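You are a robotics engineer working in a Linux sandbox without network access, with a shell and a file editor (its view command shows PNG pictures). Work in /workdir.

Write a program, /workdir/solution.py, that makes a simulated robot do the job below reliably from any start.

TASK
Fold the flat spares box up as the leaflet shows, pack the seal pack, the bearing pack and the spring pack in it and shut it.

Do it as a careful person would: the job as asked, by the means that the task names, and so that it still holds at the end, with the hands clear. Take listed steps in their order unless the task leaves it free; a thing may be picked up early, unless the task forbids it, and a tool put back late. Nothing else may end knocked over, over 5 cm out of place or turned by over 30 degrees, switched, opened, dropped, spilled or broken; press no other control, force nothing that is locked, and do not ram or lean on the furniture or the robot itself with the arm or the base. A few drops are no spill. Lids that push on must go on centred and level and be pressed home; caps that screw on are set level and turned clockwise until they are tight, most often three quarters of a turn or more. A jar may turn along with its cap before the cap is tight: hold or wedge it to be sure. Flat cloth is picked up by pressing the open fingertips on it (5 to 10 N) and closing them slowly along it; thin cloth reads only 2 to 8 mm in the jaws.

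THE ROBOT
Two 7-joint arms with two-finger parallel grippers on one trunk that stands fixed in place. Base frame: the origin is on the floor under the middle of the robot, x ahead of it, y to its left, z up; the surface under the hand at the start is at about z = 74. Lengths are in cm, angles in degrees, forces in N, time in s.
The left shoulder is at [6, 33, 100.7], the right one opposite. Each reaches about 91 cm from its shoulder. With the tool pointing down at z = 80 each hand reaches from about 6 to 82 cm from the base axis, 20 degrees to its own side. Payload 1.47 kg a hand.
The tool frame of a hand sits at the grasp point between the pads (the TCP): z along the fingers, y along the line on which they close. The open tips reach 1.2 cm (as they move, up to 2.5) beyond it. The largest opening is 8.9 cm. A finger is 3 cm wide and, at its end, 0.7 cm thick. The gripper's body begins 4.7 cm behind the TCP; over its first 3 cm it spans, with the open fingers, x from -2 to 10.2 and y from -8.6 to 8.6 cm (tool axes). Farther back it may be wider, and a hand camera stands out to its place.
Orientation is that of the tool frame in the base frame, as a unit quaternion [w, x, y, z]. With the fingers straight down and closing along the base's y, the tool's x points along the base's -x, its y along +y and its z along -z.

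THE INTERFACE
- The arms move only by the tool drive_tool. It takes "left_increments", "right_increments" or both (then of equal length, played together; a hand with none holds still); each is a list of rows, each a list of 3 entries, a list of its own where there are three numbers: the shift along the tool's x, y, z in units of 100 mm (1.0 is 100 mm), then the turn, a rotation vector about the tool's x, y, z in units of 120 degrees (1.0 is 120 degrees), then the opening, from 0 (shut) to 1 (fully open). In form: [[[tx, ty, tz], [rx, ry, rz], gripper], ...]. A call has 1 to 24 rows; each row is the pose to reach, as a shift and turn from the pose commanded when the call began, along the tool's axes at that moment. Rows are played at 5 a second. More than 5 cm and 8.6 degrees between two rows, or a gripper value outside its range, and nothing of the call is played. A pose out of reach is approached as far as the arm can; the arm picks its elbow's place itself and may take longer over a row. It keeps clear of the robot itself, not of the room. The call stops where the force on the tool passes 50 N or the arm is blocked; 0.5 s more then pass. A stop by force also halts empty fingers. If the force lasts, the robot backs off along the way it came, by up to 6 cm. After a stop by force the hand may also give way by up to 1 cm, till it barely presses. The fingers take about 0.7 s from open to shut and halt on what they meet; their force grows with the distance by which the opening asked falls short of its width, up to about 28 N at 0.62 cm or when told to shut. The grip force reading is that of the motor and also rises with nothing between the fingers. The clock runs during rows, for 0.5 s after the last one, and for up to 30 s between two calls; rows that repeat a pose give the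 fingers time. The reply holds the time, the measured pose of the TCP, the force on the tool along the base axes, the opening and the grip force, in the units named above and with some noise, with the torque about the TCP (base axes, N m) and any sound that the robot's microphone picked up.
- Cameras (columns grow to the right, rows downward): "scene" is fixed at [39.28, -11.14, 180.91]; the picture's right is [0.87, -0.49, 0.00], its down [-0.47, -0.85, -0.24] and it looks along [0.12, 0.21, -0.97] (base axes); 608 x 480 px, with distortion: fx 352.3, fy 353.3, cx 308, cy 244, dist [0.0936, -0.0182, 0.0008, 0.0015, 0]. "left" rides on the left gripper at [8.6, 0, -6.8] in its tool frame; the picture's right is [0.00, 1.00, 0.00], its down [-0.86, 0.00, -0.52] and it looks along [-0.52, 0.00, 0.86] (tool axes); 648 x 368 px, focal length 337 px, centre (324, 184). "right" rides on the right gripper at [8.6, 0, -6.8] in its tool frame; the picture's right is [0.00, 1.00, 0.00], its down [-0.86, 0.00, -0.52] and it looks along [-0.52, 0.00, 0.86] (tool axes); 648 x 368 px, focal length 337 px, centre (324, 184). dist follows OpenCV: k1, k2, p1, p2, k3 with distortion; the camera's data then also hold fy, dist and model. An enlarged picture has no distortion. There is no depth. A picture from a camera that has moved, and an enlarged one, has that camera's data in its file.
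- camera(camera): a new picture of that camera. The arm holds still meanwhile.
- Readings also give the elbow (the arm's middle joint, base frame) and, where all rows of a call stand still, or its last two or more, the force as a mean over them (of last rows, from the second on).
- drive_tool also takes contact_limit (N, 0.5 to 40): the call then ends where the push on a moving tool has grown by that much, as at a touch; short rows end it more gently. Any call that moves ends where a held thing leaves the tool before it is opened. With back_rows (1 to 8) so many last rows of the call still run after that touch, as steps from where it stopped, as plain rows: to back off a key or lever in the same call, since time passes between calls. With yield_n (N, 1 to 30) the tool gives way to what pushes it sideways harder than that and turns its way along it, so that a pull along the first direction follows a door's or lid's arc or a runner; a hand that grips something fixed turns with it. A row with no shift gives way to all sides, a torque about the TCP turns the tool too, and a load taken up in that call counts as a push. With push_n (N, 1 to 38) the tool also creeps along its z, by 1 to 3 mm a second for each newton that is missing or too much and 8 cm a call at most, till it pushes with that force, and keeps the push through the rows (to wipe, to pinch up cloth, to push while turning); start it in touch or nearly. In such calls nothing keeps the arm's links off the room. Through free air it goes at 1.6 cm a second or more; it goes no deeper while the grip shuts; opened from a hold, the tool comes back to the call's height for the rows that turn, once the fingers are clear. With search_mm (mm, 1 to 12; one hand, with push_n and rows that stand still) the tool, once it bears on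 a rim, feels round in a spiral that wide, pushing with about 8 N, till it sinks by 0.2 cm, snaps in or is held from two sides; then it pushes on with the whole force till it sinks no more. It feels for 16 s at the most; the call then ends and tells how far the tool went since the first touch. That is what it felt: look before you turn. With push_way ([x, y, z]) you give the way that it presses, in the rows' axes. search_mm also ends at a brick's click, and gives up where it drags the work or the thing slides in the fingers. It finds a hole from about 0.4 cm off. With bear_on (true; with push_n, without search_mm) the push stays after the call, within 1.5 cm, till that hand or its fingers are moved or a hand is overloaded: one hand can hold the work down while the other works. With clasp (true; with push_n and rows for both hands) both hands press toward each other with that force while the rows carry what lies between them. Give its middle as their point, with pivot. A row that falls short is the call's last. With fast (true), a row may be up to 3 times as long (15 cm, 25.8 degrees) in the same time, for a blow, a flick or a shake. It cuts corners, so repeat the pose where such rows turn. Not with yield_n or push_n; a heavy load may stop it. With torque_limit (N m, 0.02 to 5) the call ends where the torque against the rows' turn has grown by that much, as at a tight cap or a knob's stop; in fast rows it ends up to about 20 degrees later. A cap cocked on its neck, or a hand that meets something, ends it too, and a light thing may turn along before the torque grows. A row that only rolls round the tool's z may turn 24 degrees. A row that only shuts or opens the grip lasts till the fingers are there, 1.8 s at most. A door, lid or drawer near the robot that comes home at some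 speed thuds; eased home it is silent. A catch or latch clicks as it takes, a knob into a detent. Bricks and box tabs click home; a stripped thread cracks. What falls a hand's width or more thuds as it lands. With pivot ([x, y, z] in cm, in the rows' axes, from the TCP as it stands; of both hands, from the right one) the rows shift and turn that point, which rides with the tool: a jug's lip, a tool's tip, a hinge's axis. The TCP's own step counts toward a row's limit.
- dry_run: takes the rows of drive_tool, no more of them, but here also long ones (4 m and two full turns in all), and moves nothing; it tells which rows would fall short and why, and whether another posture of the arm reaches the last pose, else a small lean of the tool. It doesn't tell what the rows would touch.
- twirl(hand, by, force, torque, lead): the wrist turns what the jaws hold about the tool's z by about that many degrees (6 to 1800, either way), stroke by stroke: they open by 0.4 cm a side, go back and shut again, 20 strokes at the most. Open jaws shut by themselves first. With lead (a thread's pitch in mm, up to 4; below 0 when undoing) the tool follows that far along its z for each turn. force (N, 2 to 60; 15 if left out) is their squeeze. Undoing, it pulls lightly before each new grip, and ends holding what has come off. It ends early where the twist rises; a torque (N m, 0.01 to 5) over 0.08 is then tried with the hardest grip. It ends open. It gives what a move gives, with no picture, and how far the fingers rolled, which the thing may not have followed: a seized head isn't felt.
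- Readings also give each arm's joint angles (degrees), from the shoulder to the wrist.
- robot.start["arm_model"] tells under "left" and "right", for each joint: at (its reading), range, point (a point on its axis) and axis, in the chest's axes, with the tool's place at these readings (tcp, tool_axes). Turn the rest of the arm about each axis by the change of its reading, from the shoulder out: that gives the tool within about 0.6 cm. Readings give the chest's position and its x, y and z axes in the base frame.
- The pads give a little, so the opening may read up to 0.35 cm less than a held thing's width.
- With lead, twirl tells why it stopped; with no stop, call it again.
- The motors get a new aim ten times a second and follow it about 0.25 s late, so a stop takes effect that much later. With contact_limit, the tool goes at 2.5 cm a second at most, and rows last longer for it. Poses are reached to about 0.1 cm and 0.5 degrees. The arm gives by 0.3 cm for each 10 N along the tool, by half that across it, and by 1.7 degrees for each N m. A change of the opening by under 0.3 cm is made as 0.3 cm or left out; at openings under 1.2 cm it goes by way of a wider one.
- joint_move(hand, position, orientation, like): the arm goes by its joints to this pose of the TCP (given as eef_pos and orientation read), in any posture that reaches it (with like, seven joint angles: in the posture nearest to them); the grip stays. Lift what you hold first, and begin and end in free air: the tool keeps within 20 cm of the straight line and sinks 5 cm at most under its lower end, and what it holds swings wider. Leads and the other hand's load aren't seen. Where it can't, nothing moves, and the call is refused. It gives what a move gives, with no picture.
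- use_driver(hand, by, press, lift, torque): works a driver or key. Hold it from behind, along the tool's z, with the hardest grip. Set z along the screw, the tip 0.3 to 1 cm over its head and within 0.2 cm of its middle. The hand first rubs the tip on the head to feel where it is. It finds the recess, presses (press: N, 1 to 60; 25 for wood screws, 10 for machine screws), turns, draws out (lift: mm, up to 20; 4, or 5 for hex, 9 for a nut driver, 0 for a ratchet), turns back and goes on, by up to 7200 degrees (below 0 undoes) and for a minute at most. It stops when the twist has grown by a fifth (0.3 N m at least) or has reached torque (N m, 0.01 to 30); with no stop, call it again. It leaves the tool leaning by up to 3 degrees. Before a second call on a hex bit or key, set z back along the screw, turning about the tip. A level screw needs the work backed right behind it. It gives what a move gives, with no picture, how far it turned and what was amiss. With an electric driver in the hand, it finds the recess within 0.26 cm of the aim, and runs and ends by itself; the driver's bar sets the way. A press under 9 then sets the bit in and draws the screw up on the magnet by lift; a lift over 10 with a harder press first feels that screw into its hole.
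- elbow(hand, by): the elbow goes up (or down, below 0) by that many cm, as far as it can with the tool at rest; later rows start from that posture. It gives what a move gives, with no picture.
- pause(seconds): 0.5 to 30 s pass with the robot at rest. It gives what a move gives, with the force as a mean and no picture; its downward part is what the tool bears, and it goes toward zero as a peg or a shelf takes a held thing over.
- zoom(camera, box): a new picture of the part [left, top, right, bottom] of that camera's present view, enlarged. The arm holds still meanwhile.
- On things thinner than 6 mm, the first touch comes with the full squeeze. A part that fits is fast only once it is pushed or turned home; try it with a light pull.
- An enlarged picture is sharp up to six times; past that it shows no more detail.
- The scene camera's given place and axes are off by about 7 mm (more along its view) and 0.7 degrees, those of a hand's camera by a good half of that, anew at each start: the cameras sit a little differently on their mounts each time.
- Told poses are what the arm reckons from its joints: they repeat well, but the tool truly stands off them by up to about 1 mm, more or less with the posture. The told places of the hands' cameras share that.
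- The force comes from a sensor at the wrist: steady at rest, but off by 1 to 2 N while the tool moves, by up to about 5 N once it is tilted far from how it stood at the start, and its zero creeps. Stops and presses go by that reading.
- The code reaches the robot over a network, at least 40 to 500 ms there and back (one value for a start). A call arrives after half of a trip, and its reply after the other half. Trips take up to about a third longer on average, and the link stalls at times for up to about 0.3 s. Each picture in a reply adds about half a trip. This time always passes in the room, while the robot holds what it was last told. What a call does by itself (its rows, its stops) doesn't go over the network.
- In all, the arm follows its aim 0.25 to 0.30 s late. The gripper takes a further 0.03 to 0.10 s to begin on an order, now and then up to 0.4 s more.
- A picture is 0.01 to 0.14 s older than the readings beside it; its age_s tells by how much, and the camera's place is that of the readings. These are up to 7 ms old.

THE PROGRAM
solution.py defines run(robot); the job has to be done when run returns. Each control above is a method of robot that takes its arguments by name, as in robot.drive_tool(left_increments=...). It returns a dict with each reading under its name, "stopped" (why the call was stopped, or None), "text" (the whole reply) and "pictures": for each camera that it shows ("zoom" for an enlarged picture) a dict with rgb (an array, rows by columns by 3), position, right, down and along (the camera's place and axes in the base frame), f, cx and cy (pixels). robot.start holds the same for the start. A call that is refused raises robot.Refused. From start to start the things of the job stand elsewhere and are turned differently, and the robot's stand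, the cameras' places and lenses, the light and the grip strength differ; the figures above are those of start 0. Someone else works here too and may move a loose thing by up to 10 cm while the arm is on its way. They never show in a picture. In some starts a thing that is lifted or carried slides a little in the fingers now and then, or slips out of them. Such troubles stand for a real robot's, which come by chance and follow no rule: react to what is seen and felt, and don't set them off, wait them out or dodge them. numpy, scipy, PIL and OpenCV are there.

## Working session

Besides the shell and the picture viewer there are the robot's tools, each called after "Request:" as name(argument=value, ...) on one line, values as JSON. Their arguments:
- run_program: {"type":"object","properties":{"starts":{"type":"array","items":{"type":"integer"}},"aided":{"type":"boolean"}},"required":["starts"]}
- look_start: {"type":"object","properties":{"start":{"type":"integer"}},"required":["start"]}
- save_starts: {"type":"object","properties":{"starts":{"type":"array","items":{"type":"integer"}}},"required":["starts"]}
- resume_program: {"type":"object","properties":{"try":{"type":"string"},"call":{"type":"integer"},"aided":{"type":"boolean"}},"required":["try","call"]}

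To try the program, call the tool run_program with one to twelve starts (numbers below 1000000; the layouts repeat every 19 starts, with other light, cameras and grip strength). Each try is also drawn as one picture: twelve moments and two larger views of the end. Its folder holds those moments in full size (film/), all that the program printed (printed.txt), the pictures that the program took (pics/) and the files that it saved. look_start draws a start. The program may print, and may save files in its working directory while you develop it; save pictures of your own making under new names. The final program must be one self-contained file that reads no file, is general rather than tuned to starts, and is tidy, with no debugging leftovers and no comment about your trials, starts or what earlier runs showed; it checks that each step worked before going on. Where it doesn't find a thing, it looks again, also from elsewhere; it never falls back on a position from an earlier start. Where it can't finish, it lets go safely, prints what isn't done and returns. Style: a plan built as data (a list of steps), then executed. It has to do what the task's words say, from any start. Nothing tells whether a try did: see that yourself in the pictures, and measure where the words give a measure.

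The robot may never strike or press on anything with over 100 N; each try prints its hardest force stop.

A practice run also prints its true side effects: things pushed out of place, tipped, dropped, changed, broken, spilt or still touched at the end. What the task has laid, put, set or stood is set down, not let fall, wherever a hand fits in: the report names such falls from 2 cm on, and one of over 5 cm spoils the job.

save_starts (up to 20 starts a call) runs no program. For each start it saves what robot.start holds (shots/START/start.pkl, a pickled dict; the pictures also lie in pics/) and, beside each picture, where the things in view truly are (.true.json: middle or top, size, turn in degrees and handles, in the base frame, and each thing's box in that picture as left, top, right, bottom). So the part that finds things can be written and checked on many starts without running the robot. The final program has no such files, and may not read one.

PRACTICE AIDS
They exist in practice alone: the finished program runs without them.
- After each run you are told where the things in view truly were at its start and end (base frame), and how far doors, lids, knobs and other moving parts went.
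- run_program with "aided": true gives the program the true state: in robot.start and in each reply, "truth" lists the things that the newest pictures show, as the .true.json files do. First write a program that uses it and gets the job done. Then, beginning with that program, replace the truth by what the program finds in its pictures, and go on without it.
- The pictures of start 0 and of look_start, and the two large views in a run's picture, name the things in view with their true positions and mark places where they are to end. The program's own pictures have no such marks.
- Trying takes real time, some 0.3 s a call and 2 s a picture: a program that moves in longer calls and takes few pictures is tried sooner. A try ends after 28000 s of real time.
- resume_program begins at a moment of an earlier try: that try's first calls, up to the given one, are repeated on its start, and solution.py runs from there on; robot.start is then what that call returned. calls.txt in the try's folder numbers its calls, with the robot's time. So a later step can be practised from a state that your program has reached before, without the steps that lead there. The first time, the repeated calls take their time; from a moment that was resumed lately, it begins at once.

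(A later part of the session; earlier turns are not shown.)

```bash
cd /workdir/src; cat d_job.py
```

```text
# ---------------------------------------------------------------- the job

MIDDLE = np.array([0, 4.0, 0])
MAP_X, MAP_Y = np.indices(MAP_SHAPE) * MAP_CELL + MAP_CORNER[:, None, None]


def footprint(slabs):
    """The cells of the map that lie under convex blocks."""
    mask = np.zeros(MAP_SHAPE, np.uint8)
    for slab in slabs:
        cells = (slab[:, :2] - MAP_CORNER)[:, ::-1] / MAP_CELL
        cv2.fillConvexPoly(mask, cv2.convexHull(np.int32(cells * 8)), 1, shift=3)
    return mask > 0


def room(free):
    """For each cell of the map, how far it is from the nearest cell that is not free."""
    return ndimage.distance_transform_edt(free) * MAP_CELL


def cell(point):
    return tuple(np.clip(np.round((point[:2] - MAP_CORNER) / MAP_CELL), 0, np.array(MAP_SHAPE) - 1).astype(int))


def lid_axes(wall, lid):
    """The lid's crease in the box frame, the way along the lid and the way into it, for these crease angles."""
    a = wall + lid
    return (np.array([0, 6.4 + 4.8 * cosd(wall), CARD / 2 + 4.8 * sind(wall)]),
            np.array([0, cosd(a), sind(a)]), np.array([0, -sind(a), cosd(a)]))


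class Job:
    """What is known of the table, the box and the packs, and the moves that work on them."""

    def __init__(self, robot):
        self.rig = Rig(robot)
        self.eyes = Eyes(self.rig, TABLE)
        self.box, self.angles, self.loose = None, dict.fromkeys(BOX.hinges, 0.0), {}
        self.packs, self.bent, self.views = {}, {}, []
        self.sides = self.bare = self.station = None
        self.holder = None

    # ------------------------------------------------------------ looking

    @property
    def table(self):
        return Frame(0, 0, self.eyes.table, 0)

    @property
    def locked(self):
        return self.rig.heard.count('click') >= 2

    def box_slabs(self, frame=None):
        return BOX.slabs(BOX.placed(frame or self.box, self.angles))

    def pack_slabs(self, name):
        return PACK_SOLIDS[name].slabs(PACK_SOLIDS[name].placed(self.packs[name], {}))

    def on_table(self, margin=0.0):
        near, right, left = self.sides
        return (MAP_X > near + margin) & (MAP_Y > right + margin) & (MAP_Y < left - margin)

    def overview(self, ahead=56):
        """Pictures of the whole table from high up on both sides."""
        self.let_go()
        views = []
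        for y, outward in ((34, 0), (42, 22)):
            self.rig.go({h: [self.table.tip([ahead, s * y, 34], s * EY, lean(outward, s * EY), MAX_GAP)]
                         for h, s in SIDE.items()}, settle=1)
            views += [self.eyes.view(h) for h in HANDS]
        return views

    def fit_box(self, views, frame, folded=()):
        """Fit the box near a frame; the creases in `folded` may stand at any angle."""
        angles = dict(self.angles)
        for name in folded:
            if name == 'flap':
                continue
            parent = BOX.panels[name].parent
            if parent in folded and 'ear' not in name:
                choices = [{parent: a, name: b} for a, b in itertools.product(range(0, 105, 8), range(0, 105, 12))]
            else:
                choices = [{name: a} for a in range(-20 if 'ear' in name else 0, 125, 5)]
            angles.update(max([{name: angles[name]}] + choices, key=lambda choice: (
                self.eyes.overlap(views, BOX, 'card', frame, {**angles, **choice})
                - 3 * sum(abs({**angles, **choice}[n] - self.angles[n]) for n in folded))))
        upright = [name for name in self.loose if 'ear' in name or 'side' in name and angles[name] > 55
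                   or 'wing' in name and self.angles[name] > 70 or name == 'flap']
        fit = self.eyes.fit(views, BOX, 'card', frame, angles, {n: s for n, s in self.loose.items() if n not in upright})
        for name in upright:
            angle = self.eyes.cut_edge(views, fit.frame, fit.angles, name)
            if angle is not None:
                fit.angles[name] = angle
        return fit

    def find_box(self, views, folded=()):
        """Take the box's place and angles from these pictures, if they show it; it may have been moved."""
        fits = [self.fit_box(views, self.box, folded)] if self.box else []
        if not fits or fits[0].share < 0.55:
            guess = self.box or Frame(55, 0, self.eyes.table, 0)
            frame = self.eyes.search(views, BOX, 'card', guess, self.angles, guess.yaw + np.arange(0, 360, 6))
            fits.append(self.fit_box(views, frame, folded))
        fit = max(fits, key=lambda f: f.count)
        if fit.share < 0.45 or fit.count < 60:
            return False
        self.box, self.angles, self.views = fit.frame, fit.angles, views
        return True

    def look(self, **expected):
        """Find the box from where the hands are, else from above. Name the creases just folded with their angles."""
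        expected = {name.replace('_', ' '): angle for name, angle in expected.items()}
        self.angles.update(expected)
        self.loose.update(dict.fromkeys(expected, 6.0))
        if self.find_box([self.eyes.view(h) for h in HANDS], expected):
            return
        held = self.holder
        if not self.find_box(self.overview(), list(self.loose)):
            raise Trouble('the box is not to be seen')
        self.watch(*HANDS)
        if held:
            raise Trouble('the box had to be let go to be seen')

    def find_pack(self, name, views):
        """Take a pack's place from these pictures, if they show it."""
        solid, colour = PACK_SOLIDS[name], PACKS[name].colour
        frame = Frame(*self.packs.get(name, self.box).origin[:2], self.eyes.table, 0)
        for _ in range(2):
            guess = frame
            frame = self.eyes.search(views, solid, colour, guess, {}, range(0, 180, 15), self.on_table())
            if np.linalg.norm(frame.origin - guess.origin) < 2:
                break
        if footprint(self.box_slabs())[cell(frame.origin)]:
            frame.origin[2] += CARD
        fit = self.eyes.fit(views, solid, colour, frame, {}, {})
        if fit.share < 0.5 or fit.count < 15:
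            return False
        self.packs[name] = fit.frame
        return True

    def find_packs(self, names):
        """Look over the whole table for packs, again from elsewhere for those that are missed."""
        for ahead in (56, 44, 66):
            views = self.overview(ahead)
            names = [name for name in names if not self.find_pack(name, views)]
            if not names:
                return views
        raise Trouble(f'the {names[0]} is not to be seen')

    # ------------------------------------------------------------ small moves

    def raised(self, hand, height):
        """The hand's pose, lifted straight up till its fingertips are that high over the table."""
        return self.rig.cmd[hand].moved(EZ * max(0, self.eyes.table + height - self.rig.tip(hand)[2]))

    def watch(self, *hands):
        """Lift these hands to where their cameras see the whole box."""
        x, y, _ = self.box.point([0, 5, 0])
        height, gap = (30, MAX_GAP) if self.angles['back wall'] > 15 else (22, 0)
        self.rig.go({h: [self.raised(h, 9), self.table.tip([x, y + SIDE[h] * 14, height], SIDE[h] * EY, gap=gap)]
                     for h in hands}, settle=1, slack=8)
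        if not self.holder:
            for hand in hands:
                self.rig.unwind(hand)

    def release(self):
        """Take the hand that pins the box off it."""
        if self.holder:
            hand, self.holder = self.holder[0], None
            self.rig.sync(hand)
            self.rig.move(hand, self.raised(hand, 9))
            self.rig.sync(hand)
            self.watch(hand)

    def let_go(self):
        """Open the fingers a little and draw both hands back along them and up, clear of everything."""
        self.holder = None
        for hand in sorted(HANDS, key=lambda h: -self.rig.tip(h)[2]):
            self.rig.sync(hand)
            pose = self.rig.cmd[hand]
            if self.rig.tip(hand)[2] > self.eyes.table + 20:
                continue
            if self.rig.gap(hand) > 0.15:
                pose = pose.opened(min(self.rig.gap(hand) + 1.2, MAX_GAP))
            try:
                self.rig.move(hand, pose, settle=2, slack=8)
                self.rig.move(hand, pose.moved(EZ * 4 - pose.R[:, 2] * 3), step=2, slack=8)
                self.rig.move(hand, self.raised(hand, 22), slack=8)
            except Trouble as trouble:
                print(f'the {hand} hand did not come free: {trouble}')
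            self.rig.sync(hand)

    def land(self, hand, pose):
        """Press a fingertip lightly on the table near a pose; gives how far over that pose it rests."""
        self.rig.move(hand, pose.moved(EZ * 0.8), settle=3)
        self.rig.tare(hand)
        self.rig.move(hand, pose.moved(EZ * 0.2), contact_limit=8)
        self.rig.press(hand, [self.rig.cmd[hand]] * 5, 6, way=-EZ)
        rise = self.rig.cmd[hand].p[2] - pose.p[2]
        if self.rig.force(hand)[2] < 2:
            raise Trouble('the finger found no table under it')
        return rise

    def hold(self, hand, X, Y, bearing=0, tilt=15):
        """Pin the base of the box to the table with one shut hand."""
        self.bring_back()
        if self.holder == (hand, X, Y):
            return
        self.release()
        out = np.array([SIDE[hand] * cosd(bearing), sind(bearing), 0])

        def tip(height):
            return self.box.tip([X, Y, height], out, lean(tilt, -out), at=(1.5, 0, 0))

        self.rig.move(hand, tip(12), tip(6.5), settle=2)
        self.rig.tare(hand)
        self.rig.move(hand, tip(0.7), contact_limit=6)
        inward = self.rig.arm[hand].points[1] - self.box.origin
        self.rig.press(hand, [self.rig.cmd[hand]] * 8, 26, way=lean(8, inward), bear_on=True)
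        self.holder = hand, X, Y
        self.look()
        if np.linalg.norm(self.box.local(self.rig.tip(hand, (1.5, 0, 0))) - [X, Y, CARD]) > 1.5:
            raise Trouble('the box was not where the hand came down')

    # ------------------------------------------------------------ packs

    def grasps(self, name):
        """The ways to take a pack by two opposite faces, best first, as hand and orientation in the pack's frame."""
        frame, pack = self.packs[name], PACKS[name]
        others = [slab for other in self.packs if other != name for slab in self.pack_slabs(other)]
        walls = [slab for slab in self.box_slabs() if np.ptp(slab[:, 2]) > 1 and slab[:, 2].min() < frame.origin[2] + 2]
        low = room(~footprint(others + walls))
        high = room(~footprint([slab for slab in self.box_slabs() if slab[:, 2].max() > self.eyes.table + 6]))
        options = []
        for (hand, arm), a in itertools.product(self.rig.arm.items(), range(0, 360, 90)):
            out = unit((frame.origin - arm.points[1]) * [1, 1, 0])
            x, y = heading(frame.yaw + a), heading(frame.yaw + a + 90)
            if x @ out < -0.3:
                continue
            span = pack.width if a % 180 else pack.length
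            fingers = [frame.origin + y * s * (span / 2 + 1) + x * t for s in (1, -1) for t in (1, -1)]
            body = [frame.origin + part for part in (x * 6, x * 11, y * 7, -y * 7)]
            cost = (8 * (span - pack.width) - 3 * x @ out + 60 * max(0, 0.9 - min(low[cell(p)] for p in fingers))
                    + 20 * max(0, 2.5 - min(high[cell(p)] for p in body)))
            for tilt, toward in ((0, out), (8, out), (15, x * (x @ out)), (28, x * (x @ out))):
                R = aim(lean(tilt, toward + 1e-6), x)
                spare = min(arm.spare_reach(Pose(frame.origin + EZ * z, R, 0)) for z in (3, 12))
                if spare > 0:
                    options.append((cost + tilt - min(spare, 25) / 2, hand, frame.R.T @ R))
        if not options:
            raise Trouble(f'the {name} is out of reach')
        return [option[1:] for option in sorted(options, key=lambda option: option[0])]

    @staticmethod
    def grip_pose(name, frame, hold, height, play):
        """The pose astride a pack in this frame, `height` over where it is gripped, the jaws wider by `play`."""
        R, pack = frame.R @ hold, PACKS[name]
        span = pack.width if abs(hold[0, 1]) > 0.7 else pack.length
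        low = 1.5 * abs(R[2, 0]) + 3 * abs(R[2, 1])
        return Pose(frame.origin + EZ * (0.35 + low + height) - R[:, 2] * tip_reach(span), R, min(span + play, MAX_GAP))

    def pick(self, name):
        """Shut a hand on a pack. Gives the hand and its orientation in the frame of the pack."""
        for _ in range(4):
            aimed, (hand, hold) = self.packs[name], self.grasps(name)[0]
            inside = footprint(self.box_slabs())[cell(aimed.origin)]
            play = 0.9 if inside else 2.6
            self.stand_aside(OTHER[hand])
            self.rig.move(hand, self.raised(hand, 22), *[self.grip_pose(name, aimed, hold, z, play) for z in (20, 8)],
                          settle=2)
            if not self.find_pack(name, [self.eyes.view(hand)]):
                self.find_packs([name])
                continue
            frame, period = self.packs[name], PACKS[name].period
            spin = (frame.yaw - aimed.yaw + period / 2) % period - period / 2
            if np.linalg.norm(frame.origin - aimed.origin) < 1.5 and abs(spin) < 15:
                break
        else:
            raise Trouble(f'the {name} does not stay in one place')
        frame = self.packs[name] = Frame(*frame.origin, aimed.yaw + spin)
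        down, shut = (self.grip_pose(name, frame, hold, 0, p) for p in (play, -0.3))
        self.rig.move(hand, down.moved(EZ * (5.5 if inside else 2.5)), settle=1)
        self.lower(hand, down, 0.6)
        self.rig.move(hand, self.rig.cmd[hand].opened(shut.gap), settle=3)
        if not -0.15 < self.rig.gap(hand) - shut.gap < 0.7 or not self.gripping(hand):
            raise Trouble(f'the fingers missed the {name}')
        return hand, hold

    def lower(self, hand, pose, short, **options):
        """Go down to a pose, or to a touch that comes no more than `short` above it."""
        try:
            self.rig.move(hand, pose, step=1, contact_limit=5, **options)
        except Trouble:
            if self.rig.cmd[hand].p[2] - pose.p[2] > short:
                raise

    def gripping(self, hand):
        return self.rig.last[hand + '_grasp_force'] > 3

    def stand_aside(self, hand):
        s = SIDE[hand]
        aside = self.table.tip([48, s * 36, 28], s * EY)
        if self.rig.cmd[hand].distance(aside)[0] > 15:
            self.rig.move(hand, self.raised(hand, 22), aside)

    def carry(self, name, hand, hold, route):
        """Carry a held pack along (frame, height) stops, set it down at the last frame and let go of it."""
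        end = route[-1][0]
        self.rig.move(hand, *[self.grip_pose(name, frame, hold, height, -0.3) for frame, height in route], step=3,
                      settle=1, carrying=True)
        if not self.gripping(hand):
            raise Trouble(f'the {name} slipped out')
        self.packs[name] = end
        self.lower(hand, self.grip_pose(name, end, hold, 0, -0.3), 1.5, carrying=True)
        above = self.grip_pose(name, end, hold, 8, 0.8)
        self.rig.move(hand, self.rig.cmd[hand].opened(above.gap), settle=2)
        self.rig.move(hand, above, settle=2)

    def height_over(self, name, start, end):
        """How high a pack has to be carried between two places to pass over all that lies between."""
        height = 1.0
        for slab in self.box_slabs() + [s for other in self.packs if other != name for s in self.pack_slabs(other)]:
            space = room(~footprint([slab]))
            if min(space[cell(start + (end - start) * t)] for t in np.linspace(0, 1, 30)) < 5:
                height = max(height, slab[:, 2].max() - self.eyes.table + 0.7)
        return height

    # ------------------------------------------------------------ making room

    def survey(self):
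        """Find the box, the table's edges and the packs, and choose where to fold."""
        for hand, s in SIDE.items():
            self.rig.hop(hand, self.table.tip([52, s * 34, 34], s * EY, gap=MAX_GAP))
        views = self.overview()
        if not self.find_box(views):
            views += self.overview(44) + self.overview(66)
            if not self.find_box(views):
                return False
        self.sides = self.eyes.table_sides(views, self.box_slabs())
        self.bare = self.eyes.bare_table(views, self.sides)
        missed = [name for name in PACKS if not self.find_pack(name, views)]
        if missed:
            self.find_packs(missed)
        covered = self.box_slabs() + [slab for name in PACKS for slab in self.pack_slabs(name)]
        self.bare |= (room(~footprint(covered)) < 2.5) & self.on_table()
        self.station = Frame(max(51.5, self.sides[0] + 7), -10, self.eyes.table, 90)
        return True

    def route(self):
        """The frames that the flat box is dragged through: over to the station, round, and into place."""
        if abs(wrap(self.station.yaw - self.box.yaw)) < 15:
            return [self.station]
        centre = self.station.point(MIDDLE)
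        centre[0] = max(centre[0], self.sides[0] + 10)
        return [Frame(*(centre - turn(EZ, yaw) @ MIDDLE), yaw) for yaw in (self.box.yaw, 90)] + [self.station]

    def work_area(self):
        """The cells that the box sweeps on its route and that the fingers need around it."""
        slabs, frames = [], [self.box] + self.route()
        for a, b in zip(frames, frames[1:]):
            for t in np.linspace(0, 1, 25):
                yaw = a.yaw + t * wrap(b.yaw - a.yaw)
                middle = a.point(MIDDLE) * (1 - t) + b.point(MIDDLE) * t
                slabs += self.box_slabs(Frame(*(middle - turn(EZ, yaw) @ MIDDLE), yaw))
        slabs.append(self.station.point([(x, y, 0) for x in (-19, 19) for y in (-12, 12)]))
        return footprint(slabs)

    def in_the_way(self, name, area):
        upright = abs(self.grasps(name)[0][1][2, 2]) > 0.999
        return room(~area)[footprint(self.pack_slabs(name))].min() < 1.5 or not upright

    def parking(self, name, hand, area):
        """The nearest free place and turn for a pack outside the work area."""
        start, pack = self.packs[name], PACKS[name]
        others = footprint([slab for other in self.packs if other != name for slab in self.pack_slabs(other)])
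        radius = math.hypot(pack.width, pack.length) / 2
        space = np.minimum.reduce([room(~area) - 1.5, room(self.bare) - 0.5, room(~others) - 2]) - radius
        shoulder = self.rig.arm[hand].points[1]
        span = np.hypot(MAP_X - shoulder[0], MAP_Y - shoulder[1])
        cost = np.hypot(MAP_X - start.origin[0], MAP_Y - start.origin[1]) + 25 * np.clip(1 - space, 0, None)
        cost[(span > 66) | (span < 30) | (space < -1.5)] = np.inf
        best = np.unravel_index(np.argmin(cost), MAP_SHAPE)
        if not np.isfinite(cost[best]):
            return None
        return Frame(MAP_X[best], MAP_Y[best], self.eyes.table, start.yaw)

    def clear_packs(self):
        """Set aside the packs that lie where the box is to be turned and folded, or too far off."""
        area = self.work_area()
        for name in sorted(PACKS, key=lambda n: -abs(self.packs[n].origin[1] - self.station.origin[1])):
            if self.in_the_way(name, area):
                hand, hold = self.pick(name)
                start, end = self.packs[name], self.parking(name, hand, area)
                if end is None:
                    raise Trouble(f'there is no room for the {name}')
                height = self.height_over(name, start.origin, end.origin)
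                self.carry(name, hand, hold, [(start, height), (end, height)])
        self.find_box(self.find_packs(list(PACKS)))
        area = self.work_area()
        return not any(room(~area)[footprint(self.pack_slabs(name))].min() < 0.5 for name in PACKS)

    def drag(self, goal):
        """One stroke toward a frame, with a fingertip of each hand pressed on the box."""
        middle = self.box.point(MIDDLE)
        shift = (goal.point(MIDDLE) - middle) * 1.05
        spin = float(np.clip(wrap(goal.yaw - self.box.yaw) * 1.35, -50, 50))
        flat = footprint([slab for slab in self.box_slabs() if np.ptp(slab[:, 2]) < 1])
        raised = footprint([slab for slab in self.box_slabs() if np.ptp(slab[:, 2]) >= 1])
        inland = (room(ndimage.binary_closing(flat)) > 1.8) & (room(~raised) > 2.8)
        arms = {}
        for hand, s in SIDE.items():
            way = heading(90 * s - spin / 2)
            spots = [way * r - self.box.R[:, 1] * back for back in (4, 2, 0) for r in np.arange(5, 17, 0.5)]
            spots = [spot for spot in spots if inland[cell(middle + spot)]]
            if not spots:
                raise Trouble('the box offers no place to drag it by')
            arms[hand] = spots[-1]

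        def tip(hand, t, height):
            point = middle + shift * t + turn(EZ, spin * t) @ arms[hand]
            return self.table.tip([*point[:2], height], heading(60 * SIDE[hand] + spin * (t - 0.5)))

        self.rig.go({h: [tip(h, 0, 10), tip(h, 0, 2.5)] for h in HANDS}, settle=1)
        self.rig.go({h: [tip(h, 0, 0.55)] for h in HANDS}, contact_limit=8)
        self.rig.go({h: [self.rig.cmd[h]] * 3 for h in HANDS}, push_n=4)
        heights = {h: self.rig.tip(h)[2] - self.eyes.table for h in HANDS}
        for hand in HANDS:
            self.rig.sync(hand)
        self.rig.go({h: [tip(h, t, heights[h]) for t in np.linspace(0, 1, 15)[1:]] for h in HANDS}, push_n=4)
        for hand in HANDS:
            self.rig.sync(hand)
        self.rig.go({h: [self.raised(h, 5)] for h in HANDS})
        for hand in HANDS:
            self.rig.sync(hand)
        yaw = self.box.yaw + spin / 1.35
        self.box = Frame(*(middle + shift / 1.05 - turn(EZ, yaw) @ MIDDLE), yaw)
        middle = self.box.point(MIDDLE)
        self.rig.go({h: [self.table.tip([middle[0], middle[1] + s * 16, 27], s * EY)] for h, s in SIDE.items()},
                    settle=1)
        self.look()

    def bring_box(self):
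        """Drag the flat box to the station, its lid toward the robot."""
        def off(goal):
            return np.linalg.norm(goal.point(MIDDLE) - self.box.point(MIDDLE)), abs(wrap(goal.yaw - self.box.yaw))

        for _ in range(16):
            route = self.route()
            if len(route) == 1 and off(route[0])[0] < 0.9 and off(route[0])[1] < 2.5:
                return True
            self.drag(route[0] if len(route) == 1 or off(route[0])[0] > 5 else route[1])
        return False

    def bring_back(self):
        """Bring the box back to its station if it has strayed."""
        shift = self.box.origin - self.station.origin
        if np.linalg.norm(shift) > 3 or shift[0] > 2 or abs(wrap(self.box.yaw - self.station.yaw)) > 8:
            self.release()
            if self.locked:
                self.take_tray()
                self.leave_tray()
            elif not self.bring_box():
                raise Trouble('the box would not go back to its place')

    def calibrate(self):
        """Learn how the hand cameras sit on their mounts from pictures of the flat box from all round."""
        views, middle = [], self.box.point(MIDDLE)
        for bearing, height in ((45, 22), (135, 30), (90, 14), (90, 24)):
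            self.rig.go({h: [self.table.tip(middle * [1, 1, 0] + heading(s * bearing) * [5, 15, 0] + EZ * height,
                                            heading(s * bearing))] for h, s in SIDE.items()}, settle=2)
            views += [self.eyes.view(h) for h in HANDS]
            if not self.find_box(views[-2:]):
                return False
        for _ in range(2):
            fit = self.eyes.fit(views, BOX, 'card', self.box, {}, {}, calibrate=True)
            self.box = fit.frame
        if fit.share < 0.75:
            self.eyes.mount = {h: np.zeros(6) for h in HANDS}
        self.watch(*HANDS)
        return fit.share >= 0.75
```

```bash
cd /workdir/src; cat e_fold.py
```

```text
    # ------------------------------------------------------------ the tray

    def overbend(self, name, rest, first, most):
        """How far to bend a crease so that it springs back to `rest`: farther than last time if that fell short."""
        short = rest - self.angles[name]
        again = name in self.bent and 0 < short < 30
        self.bent[name] = min(self.bent[name] + 1.8 * short, most) if again else first
        return self.bent[name]

    def at_side(self, hand, out, up):
        """The pose with the inner corner of the shut fingertips that far outside a side's crease and that high."""
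        return self.box.tip([SIDE[hand] * (10.15 + out), 0, up], SIDE[hand] * EX, at=(-1.5, 0, 0))

    def round_side(self, hand, a, radius, off=0.15):
        return self.at_side(hand, radius * cosd(a) + off * sind(a), radius * sind(a) - off * cosd(a))

    def lift_side(self, hand):
        """Press on the edge of a flat side and rub it upward, so that a finger fits under it."""
        name = f'{hand} side'
        self.hold(OTHER[hand], -3 * SIDE[hand], 0)

        def ray(a):
            return self.box.R @ [SIDE[hand] * cosd(a), 0, sind(a)]

        self.rig.move(hand, self.at_side(hand, 5.8, 9))
        floor = self.land(hand, self.at_side(hand, 5.8, 0)) - 0.08
        self.rig.move(hand, self.at_side(hand, 5.4, floor), self.at_side(hand, 4.0, floor), step=0.5, settle=2)
        self.rig.sync(hand)
        for force, way, angles in ((10, 0, (0, 0, 0, 0, 0, 1, 2, 4, 6, 8, 11, 15)), (8, 22, (15, 20, 25, 30, 35)),
                                   (6, 42, (35, 42, 49, 56, 62))):
            arc = [self.rig.cmd[hand].moved(4.75 * (ray(a) - ray(angles[0]))) for a in angles]
            self.rig.press(hand, arc, force, way=-ray(way))
            if self.rig.force(hand) @ ray(way) < 2:
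                break
        self.rig.move(hand, self.rig.cmd[hand].moved(ray(20) * 2), self.at_side(hand, 6, 5), step=1)
        self.rig.sync(hand)
        self.watch(hand)
        self.look(**{name: 35})
        return self.angles[name] > 26

    def bend_side(self, hand):
        """Bend a side well past upright, so that it springs back to there."""
        name = f'{hand} side'
        self.hold(OTHER[hand], -3 * SIDE[hand], 0)
        over = self.overbend(name, 88, 153, 162)
        self.rig.move(hand, self.at_side(hand, 5.8, 9), self.at_side(hand, 5.6, 0.6))
        self.rig.move(hand, self.at_side(hand, 1.2, 0.8), self.at_side(hand, 0.3, 2.9),
                      *[self.round_side(hand, a, 3.6) for a in (100, 120, 138, over)], step=0.8)
        self.rig.wait(15)
        self.rig.move(hand, self.round_side(hand, 125, 3.6), self.round_side(hand, 100, 3.6),
                      self.at_side(hand, 1.5, 3.4), self.at_side(hand, 1.5, 7), step=1.2)
        self.watch(hand)
        self.look(**{name: 88, f'{hand} front ear': -15, f'{hand} back ear': -15})
        return self.angles[name] > 84

    def fold_ear(self, hand, end):
        """Sweep an ear round into the tray with a shut hand, never dragging its side inward."""
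        s, t, name = SIDE[hand], {'front': -1, 'back': 1}[end], f'{hand} {end} ear'
        self.hold(OTHER[hand], -3 * s, 0)
        first, dwell, rest, least = {'front': (153, 0.5, 82, 72), 'back': (162, 12, 96, 89)}[end]
        over = self.overbend(name, rest, first, 172)

        def tip(inward, along, tilt=0.0, up=1.2):
            return self.box.tip([s * (10.15 - inward), t * (6.06 + along), up], s * EX, lean(tilt, -s * EX))

        def bend(a, radius=3.8):
            return tip(radius * sind(a) + 1.3 - 0.14 * cosd(a), radius * cosd(a) + 0.9 + 0.14 * sind(a))

        self.rig.move(hand, tip(-6.5, 4.3, 10, 7), tip(-6.5, 4.3, 10, 5.5))
        self.rig.move(hand, tip(-6.5, 4.3, 10), tip(5.2, 4.3, 10), *[bend(a) for a in np.linspace(90, over, 7)],
                      step=1.2, settle=2, contact_limit=12)
        self.rig.wait(dwell)
        self.rig.move(hand, *[bend(a) for a in np.linspace(over, 90, 4)], tip(5.1, 2.8), tip(5.1, 2.8, up=6.5))
        self.watch(hand)
        self.look(**{name: rest})
        return self.angles[name] > least

    def square_side(self, hand):
        """Push a side upright again; the front wall needs its ends to bear on."""
        name = f'{hand} side'
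        self.hold(OTHER[hand], -3 * SIDE[hand], 0)
        self.rig.move(hand, self.at_side(hand, 3, 7), self.at_side(hand, 3, 2.5))
        self.rig.move(hand, self.at_side(hand, 0.1, 2.5), step=1, settle=8)
        self.rig.move(hand, self.at_side(hand, 2, 2.5), self.at_side(hand, 2, 7))
        self.watch(hand)
        self.look(**{name: 87})
        return self.angles[name] > 83

    def raise_front(self):
        """Lift the front wall by the edge of the inner wall, rubbed upward with one pad, and push it upright.

        One corner of the pad starts the edge off the table; then the pad is canted and swivelled, so that its
        other corner takes over from well below the edge.
        """
        rig, hand, gap = self.rig, 'right', 4
        self.hold('left', 2.5, 3.8, bearing=30, tilt=18)
        inward, corner = self.box.R[:, 1], (-1.5, -gap / 2, 0)

        def tip(out, up, cant=0.0, swivel=0.0):
            R = turn(EZ, swivel) @ turn(EX, 5) @ turn(EY, -cant)
            return self.box.tip([1.2, -6.43 - out, up], -R[:, 0], -R[:, 2], gap, at=corner)

        def edge(up):
            return np.interp(up, range(9), [9.95, 9.91, 9.75, 9.45, 9.03, 8.45, 7.72, 6.8, 5.6])

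        def rub(*heights):
            _, Y, now = self.box.local(rig.tip(hand, corner))
            poses = [tip(edge(z) - edge(now) - Y - 6.43, z, np.interp(z, [1.2, 2], [0, 17]),
                         np.interp(z, [2, 2.4], [4, -3])) for z in heights]
            rig.press(hand, poses, 7, way=inward, settle=2)
            return rig.force(hand) @ inward < -1.5

        rig.move(hand, tip(6, 12), tip(10.7, 7, 0, 4), slack=2)
        floor = self.land(hand, tip(10.7, 0, 0, 4))
        rig.move(hand, tip(10.5, floor, 0, 4), tip(9.5, floor, 0, 4), step=0.4, settle=2)
        for heights in ((0.1, 0.2, 0.4, 0.6, *np.linspace(0.8, 2.4, 9)), np.linspace(2.7, 5, 8), np.linspace(5.3, 8, 9)):
            if not rub(*heights):
                raise Trouble('the pad lost the edge')
        rig.move(hand, tip(4.2, 8, 17), tip(2.8, 7.4, 9), tip(1.5, 6.6), tip(0.1, 6.3), tip(-0.5, 6.3), step=0.6,
                 settle=6)
        rig.move(hand, tip(2, 7), tip(7, 7.5), tip(8.5, 11), step=1.5, slack=2)
        rig.sync(hand)
        self.watch(hand)
        self.loose['inner wall'] = 6.0
        self.look(front_wall=47, wall_top=2)
        return self.angles['front wall'] > 25

    def roll_front(self):
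        """Roll the inner wall over the ears and pinch it against the front wall."""
        hand, X = 'right', -2.5
        self.hold('left', 2.5, 3.8, bearing=30, tilt=18)

        def tip(Y, z, gap=0.0, tilt=0.0):
            return self.box.tip([X, Y, z], -EX, lean(tilt, EY), gap, at=(0, gap / 2 + 0.28, 0))

        def roll(a, radius):
            top, crease = min(a, 90), np.interp(a, [46, 62, 105, 130], [-6.3, -6.6, -6.6, -6.35])
            return (crease + 0.64 * sind(top) + radius * sind(a) - 0.44 * cosd(a),
                    4.93 + 0.64 * cosd(top) + radius * cosd(a) + 0.14 * sind(a))

        def straddle(a):
            Y, z = roll(a, 3.4)
            return tip(Y, z, Y - 0.28 - np.interp(a, [110, 130], [-8.3, -6.65]), np.interp(a, [94, 110], [-6, 0]))

        def jaws(gap, z, pull=0.0):
            return self.box.tip([X, -6.62 + gap / 2 - pull, z + 0.08 * pull], -EX, gap=gap)

        def swung(a):
            """The fingertip on the inner wall as it is bent now, with the front wall at this angle."""
            _, Y, z = turn(EX, 90 - a) @ (np.r_[0, roll(bent, 3.2)] + EY * 6.43)
            return tip(Y - 6.43, z)

        bent = min(self.angles['wall top'] + self.angles['inner wall'], 85)
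        wall = min(self.angles['front wall'], 80)
        clear = swung(wall).moved(self.box.R @ [0, -2.6, bent / 50 - 0.4])
        self.rig.move(hand, tip(-12, 14), clear.moved(EZ * 4), clear, slack=2)
        self.rig.move(hand, *[swung(a) for a in np.linspace(wall, 88, 6)],
                      *[tip(*roll(a, 3.7)) for a in (15, 30, 40, 46, 54, 62, 70, 79, 88) if a > bent], step=1, settle=2)
        self.rig.move(hand, *[tip(*roll(88 + gap, 3.7 - gap * 0.05), gap, -gap * 1.2)
                              for gap in np.arange(1.3, 5.4, 0.4)], settle=2)
        self.rig.move(hand, *[straddle(a) for a in (94, 100, 107, 114, 121, 128, 130)], step=1, settle=1)
        if self.rig.gap(hand) < 4:
            self.rig.move(hand, *[jaws(3.6, z) for z in (2.2, 1.7, 1.2, 0.8, 0.5)], settle=2)
        if self.rig.gap(hand) > 4:
            self.rig.move(hand, self.rig.cmd[hand].opened(6.5), settle=2)
            self.rig.move(hand, self.raised(hand, 12))
            self.watch(hand)
            self.look(front_wall=50, wall_top=55, inner_wall=15)
            return False
        self.rig.move(hand, *[jaws(gap, 0.6) for gap in (3.2, 2.8, 2.4, 2.0, 1.6)], jaws(1.4, 0.6).opened(0), settle=2)
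        for pull in (0.5, 1.0, 1.5):
            if self.rig.gap(hand) > 1.1:
                self.rig.move(hand, jaws(1.4, 0.6, pull).opened(0), settle=3)
        self.rig.move(hand, jaws(0.9, 0.6).opened(0), settle=2)
        self.rig.move(hand, jaws(0.9, 0.6).opened(3), settle=2)
        self.rig.move(hand, jaws(0.9, 7).opened(3))
        self.angles.update({f'{h} {part}': 89.5 for h in HANDS for part in ('side', 'front ear')})
        self.loose = {}
        self.watch(hand)
        self.look(front_wall=89.5, wall_top=79, inner_wall=100)
        return self.angles['front wall'] > 80 and self.angles['wall top'] + self.angles['inner wall'] > 150

    def lock_tabs(self):
        """Press on the top of the front wall till both its tabs have clicked into their slots."""
        self.release()
        for hand in ('right', 'left'):
            if not self.locked:
                self.press_tabs(hand)
        self.angles.update({'front wall': 89.5, 'wall top': 81, 'inner wall': 98})
        self.loose = {}
        self.look()
        return self.locked

    def press_tabs(self, hand):
        s = SIDE[hand]
        top = self.box.tip([4 * s, -6.1, 5.6], s * EX)
        self.rig.move(hand, top.moved(EZ * 3), top, settle=2)
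        self.rig.tare(hand)
        for force in (10, 20):
            if not self.locked:
                self.rig.press(hand, [self.rig.cmd[hand]] * 6, force)
        self.rig.move(hand, self.raised(hand, 9))
        self.rig.sync(hand)
        self.watch(hand)

    # ------------------------------------------------------------ the lid

    def side_grip(self, frame, gap=0.0, lift=0.0):
        """The right hand's pose astride its side wall."""
        return Pose(frame.point([-10.15, -2.5, 4.26 + lift]), frame.R @ aim(-EZ, -EY), gap)

    def take_tray(self):
        """Take the tray by a side wall and slide it to where the lid is worked; the hand stays on."""
        near = self.sides[0]
        goal = Frame(float(np.clip(53.5, near + 8, near + 24)), -6, self.eyes.table, 90)
        self.rig.move('right', self.side_grip(self.box, 3, 10), self.side_grip(self.box, 3, 4), settle=1)
        self.rig.move('right', self.side_grip(self.box, 3), contact_limit=6)
        self.rig.move('right', self.side_grip(self.box), settle=3)
        if self.rig.gap('right') < 0.08:
            raise Trouble('the fingers missed the side wall')
        self.rig.move('right', self.side_grip(self.box, 0, 0.2), self.side_grip(goal, 0, 0.2), self.side_grip(goal),
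                      step=1.5, settle=2, carrying=True)
        self.box = self.station = goal
        self.watch('left')
        self.look()
        if np.linalg.norm(self.box.origin - goal.origin) > 1.5 or abs(wrap(self.box.yaw - 90)) > 5:
            raise Trouble('the tray slipped in the fingers')

    def leave_tray(self):
        pose = self.rig.cmd['right'].opened(2)
        self.rig.move('right', pose, settle=2)
        self.rig.move('right', pose.moved(EZ * 8))
        self.watch('right')

    def raise_back(self):
        """Get a finger under the end of the lid, where it overhangs the table, and push the back wall up."""
        self.take_tray()

        def tip(wall, lid, along, tilt, off=0.0):
            crease, u, inward = lid_axes(wall, lid)
            z, face = lean(tilt, -EY), np.array([0, -cosd(tilt), sind(tilt)])
            point = crease + u * along - inward * 0.14 + (z * 2.5 - face * (1.1 + off) if along > 15 else -face * 0.55)
            return self.box.tip(point + EX * 4, EX, z)

        under = tip(0, 0, 15.7, 25, 1.5)
        self.rig.move('left', under.moved(EZ * 12), under)
        lifts = (0, 0), (2, 1.5), (4, 3), (7, 5), (11, 8), (16, 12), (22, 16), (28, 21), (34, 26), (40, 30)
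        self.rig.move('left', *[tip(wall, lid, 15.7, 25) for wall, lid in lifts], step=1.5)
        self.rig.move('left', tip(50, 35, 12, 35), tip(62, 33, 8.5, 45), tip(72, 25, 5, 50), tip(82, 15, 1.5, 50),
                      tip(91, 10, -0.7, 50), tip(94, 10, -0.7, 50), step=1.2)
        self.rig.wait(15)
        self.rig.move('left', tip(80, 15, 1.5, 50), tip(66, 20, 6, 50), tip(54, 16, 12, 40), tip(50, 14, 17, 25, 2),
                      step=2)
        self.angles.update({'back wall': 44, 'lid': 18})
        self.rig.move('left', self.raised('left', 22))
        self.watch('left')
        self.leave_tray()
        self.look(back_wall=44, lid=18)
        return self.angles['back wall'] > 30

    def lid_now(self):
        return lid_axes(self.angles['back wall'], self.angles['lid'])

    def beside_lid(self, hand):
        return self.box.tip([SIDE[hand] * 20, 12, 24], SIDE[hand] * EX)

    def wing_grip(self, hand, a, gap=0.0, back=0.0):
        """The pose astride a wing that stands at this angle."""
        crease, u, inward = self.lid_now()
        wing = SIDE[hand] * EX * cosd(a) + inward * sind(a)
        point = crease + SIDE[hand] * EX * 9.7 + u * 7.8 + wing * 2.3
        return self.box.tip(point, wing, -u * cosd(15) - wing * sind(15)).opened(gap).backed(back)

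    def take_wings(self, *hands):
        """Shut these hands on the faces of their wings."""
        self.bring_back()
        now = {h: self.angles[f'{h} wing'] for h in hands}
        self.rig.go({h: [self.beside_lid(h), self.wing_grip(h, a, 5, 7), self.wing_grip(h, a, 5)]
                     for h, a in now.items()})
        self.rig.go({h: [self.wing_grip(h, a)] for h, a in now.items()}, settle=3)
        if min(map(self.rig.gap, hands)) < 0.08:
            raise Trouble('the fingers missed a wing')

    def leave_wings(self, *hands):
        self.rig.go({h: [self.rig.cmd[h].opened(2)] for h in hands}, settle=2)
        self.rig.go({h: [self.rig.cmd[h].backed(10)] for h in hands})
        self.watch(*HANDS)

    def roll_wings(self):
        """Take both wings by their faces and roll them up."""
        self.take_wings(*HANDS)
        self.rig.go({h: [self.wing_grip(h, a) for a in np.linspace(self.angles[f'{h} wing'], 88, 12)[1:]]
                     for h in HANDS}, settle=8)
        self.rig.go({h: [self.wing_grip(h, a) for a in (80, 72, 64, 56, 48)] for h in HANDS})
        self.leave_wings(*HANDS)
        self.look(left_wing=46, right_wing=46)
        return all(self.angles[f'{h} wing'] > 33 for h in HANDS)

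    def pinch_wing(self, hand):
        """Squeeze a wing nearly flat against the lid, so that it springs back to a right angle.

        The other hand holds the lid by the other wing meanwhile.
        """
        name, out = f'{hand} wing', SIDE[hand] * EX
        self.take_wings(OTHER[hand])
        crease, u, inward = self.lid_now()

        def pinch(a, clear=0.0, wide=0.0):
            z, x = -u * cosd(35) - out * sind(35), out * cosd(35) - u * sind(35)
            depth = 3 * sind(a) - 0.14 * cosd(a) + wide
            gap = depth + 0.14 + clear
            point = crease + u * 8 + out * (9.7 + 3 * cosd(a) + 0.14 * sind(a)) + inward * (depth - gap / 2)
            return self.box.tip(point + x * 1.5, x, z, gap)

        over = self.overbend(name, 95, 159, 168)
        start = pinch(25, 1, 0.6).moved(self.box.R @ out)
        self.rig.move(hand, self.beside_lid(hand), start.backed(4), start)
        self.rig.move(hand, *[pinch(a, np.interp(a, [90, 110], [0.4, 0])) for a in (*range(45, 146, 10), over)],
                      settle=3)
        self.rig.wait(10)
        self.rig.move(hand, *[pinch(a, 0.6 * (a < 100)) for a in (140, 125, 110, 95, 80, 65)], start,
                      start.backed(6), self.beside_lid(hand))
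        self.leave_wings(OTHER[hand])
        self.look(**{name: 95})
        return self.angles[name] > 88

    def fold_flap(self):
        """Take the lid's flap by its faces and bend it in."""
        self.bring_back()
        crease, u, inward = self.lid_now()

        def grip(a, gap=0.0, back=0.0):
            flap = u * cosd(a) + inward * sind(a)
            return self.box.tip(crease + u * 11.81 + flap * (1.1 + back) + EX * 3, EX, -flap).opened(gap)

        now = self.angles['flap']
        self.stand_aside('right')
        self.rig.move('left', grip(now, 5, 7), grip(now, 5))
        self.rig.move('left', grip(now), settle=3)
        self.rig.move('left', *[grip(a) for a in np.linspace(now, 98, 13)[1:]], settle=2)
        self.rig.wait(10)
        self.rig.move('left', grip(85), grip(70), grip(58))
        self.rig.move('left', grip(58, 2), settle=2)
        self.rig.move('left', grip(58, 2, 6), self.box.tip([14, 2, 26], EX))
        self.watch(*HANDS)
        self.look(flap=55)
        return self.angles['flap'] > 42

    # ------------------------------------------------------------ packing and shutting

    def in_slot(self, name):
        frame, pack = self.packs[name], PACKS[name]
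        off = np.abs(self.box.local(frame.origin)[:2] - pack.slot)
        return off[0] < 0.9 and off[1] < 1.2 and abs((frame.yaw - self.box.yaw + 45) % pack.period - 45) < 12

    def put_in(self, name):
        """Set a pack down in its place in the tray; a square one with the fingers before and behind it."""
        self.bring_back()
        hand, hold = self.pick(name)
        s, start, pack = SIDE[hand], self.packs[name], PACKS[name]
        yaw = self.box.yaw + max(range(0, 360, pack.period),
                                 key=lambda a: turn(EZ, a) @ hold[:, 0] @ [2 * s, -1, 0])
        slot, near = Frame(*self.box.point([*pack.slot, CARD]), yaw), Frame(*self.box.point([s * 17, -1, 0]), yaw)
        if np.abs(self.box.local(start.origin)[:2]).max() < 17:
            route = [(start, 6.5), (slot, 6.2)]
        else:
            height = self.height_over(name, start.origin, near.origin)
            route = [(start, height), (near, height), (near, 6.5), (slot, 6.2)]
        self.carry(name, hand, hold, route)
        seen = self.find_pack(name, [self.eyes.view(hand)])
        self.rig.move(hand, self.raised(hand, 20))
        self.watch(*HANDS)
        self.look()
        return seen and self.in_slot(name)

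    def on_show(self):
        """The packs whose colours showed at their places in the tray when the box was last looked at."""
        def shows(pack, view):
            spots = [[(pack.slot[0] + x, pack.slot[1] + y, CARD + PACK_HEIGHT) for x in (-1, 0, 1)] for y in (-1, 0, 1)]
            return view.at(view.tint(pack.colour), view.project(self.box.point(spots))).mean() > 0.5

        return [name for name, pack in PACKS.items() if any(shows(pack, view) for view in self.views)]

    def count_packs(self):
        """See that all the packs lie in the tray, and pack again one that does not."""
        missing = [name for name in PACKS if name not in self.on_show()]
        if missing:
            self.find_packs(missing[:1])
            self.put_in(missing[0])
        return len(self.on_show()) == len(PACKS)

    def lid_push(self, wall, lid, along, tilt, off=0.0):
        """The left hand's pose with its shut tip on the outside of the lid."""
        crease, u, inward = lid_axes(wall, lid)
        z, face = lean(tilt, -EY), np.array([0, -cosd(tilt), sind(tilt)])
        bulge = max(p @ inward for s in (1, -1) for p in (s * face * 0.55, s * face * 1.25 - z * 0.9))
        return self.box.tip(crease + u * along - inward * (0.14 + off + bulge) + EX * 0.5, EX, z)

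    def flap_push(self, lid, flap, off=0.0):
        """The right hand's pose with the edge of its shut tip on the outside of the flap."""
        crease, u, inward = lid_axes(90, lid)
        along, face = u * cosd(flap) + inward * sind(flap), u * sind(flap) - inward * cosd(flap)
        tilt = np.interp(flap + lid - 90, [10, 50], [0, 12])
        return self.box.tip(crease + u * 11.81 + along * 2.1 + face * (0.14 + off), -EY, lean(tilt, EY),
                            at=(-1.5, 0, 0))

    def shut_lid(self):
        """Swing the lid over, tuck its flap in behind the front wall and press it level."""
        self.bring_back()
        rig, box = self.rig, self.box
        wall, lid = self.angles['back wall'], self.angles['lid']
        self.loose = {}

        def swing(t, off=0.0):
            return self.lid_push(wall + (90 - wall) * t, lid + (46 - lid) * t, 8, 45, off)

        def rim(up):
            return box.tip([-1, -6.5, 5.07 + up], -EY, lean(18, EY))

        def behind(off, up=0.0):
            return box.tip([0, 7.41 + off, 3.2 + up], EX, lean(20, -EY))

        rig.move('left', box.tip([20, 18, 24], EX))
        rig.move('right', box.tip([-6, -8, 16], -EY), rim(4), rim(0.3), settle=2)
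        rig.tare('right')
        rig.press('right', [rig.cmd['right']] * 6, 8, way=-EZ, bear_on=True)
        rig.move('left', swing(0, 3).moved(EZ * 8), swing(0, 2))
        rig.move('left', *[swing(t) for t in np.linspace(0, 1, 11)], step=1.5, settle=2, contact_limit=14)
        rig.sync('right')
        rig.move('right', rig.cmd['right'].moved(EZ), box.tip([-1, -9.5, 10], -EY, lean(6, EY)),
                 box.tip([-1, -9.5, 15], -EY))
        rig.sync('right')
        flap = self.angles['flap']
        rig.move('right', self.flap_push(46, flap, 2), self.flap_push(46, flap), self.flap_push(50, flap + 2),
                 self.flap_push(53, flap + 3), step=1, settle=2)
        rig.move('left', swing(1, 2), behind(2, 6), behind(1), behind(0), step=2, settle=2)
        tuck = (58, 68), (62, 82), (65, 97), (68, 109), (71, 114), (74, 114), (78, 111)
        rig.move('right', *[self.flap_push(*angles) for angles in tuck], step=0.6, settle=2)
        rig.move('left', behind(1), step=0.5)
        rig.move('left', behind(1, 7), self.lid_push(90, 77, 7.5, 30, 2.5), step=1.5, settle=1)
        rig.move('left', self.lid_push(90, 78, 7.5, 30), step=0.6, settle=2, contact_limit=10)
        rig.move('right', self.flap_push(78, 111, 1).moved(EZ * 0.5), self.flap_push(78, 111, 1.8).moved(EZ * 8),
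                 step=1)
        rig.move('left', self.lid_push(90, 92, 7.5, 30), step=0.3, settle=2, contact_limit=14)
        rig.wait(15)
        rig.move('left', self.lid_push(90, 84, 7.5, 30), step=0.3)
        self.watch(*HANDS)
        self.look(back_wall=88, lid=92)
        return self.angles['back wall'] + self.angles['lid'] > 174 and not self.on_show()
```

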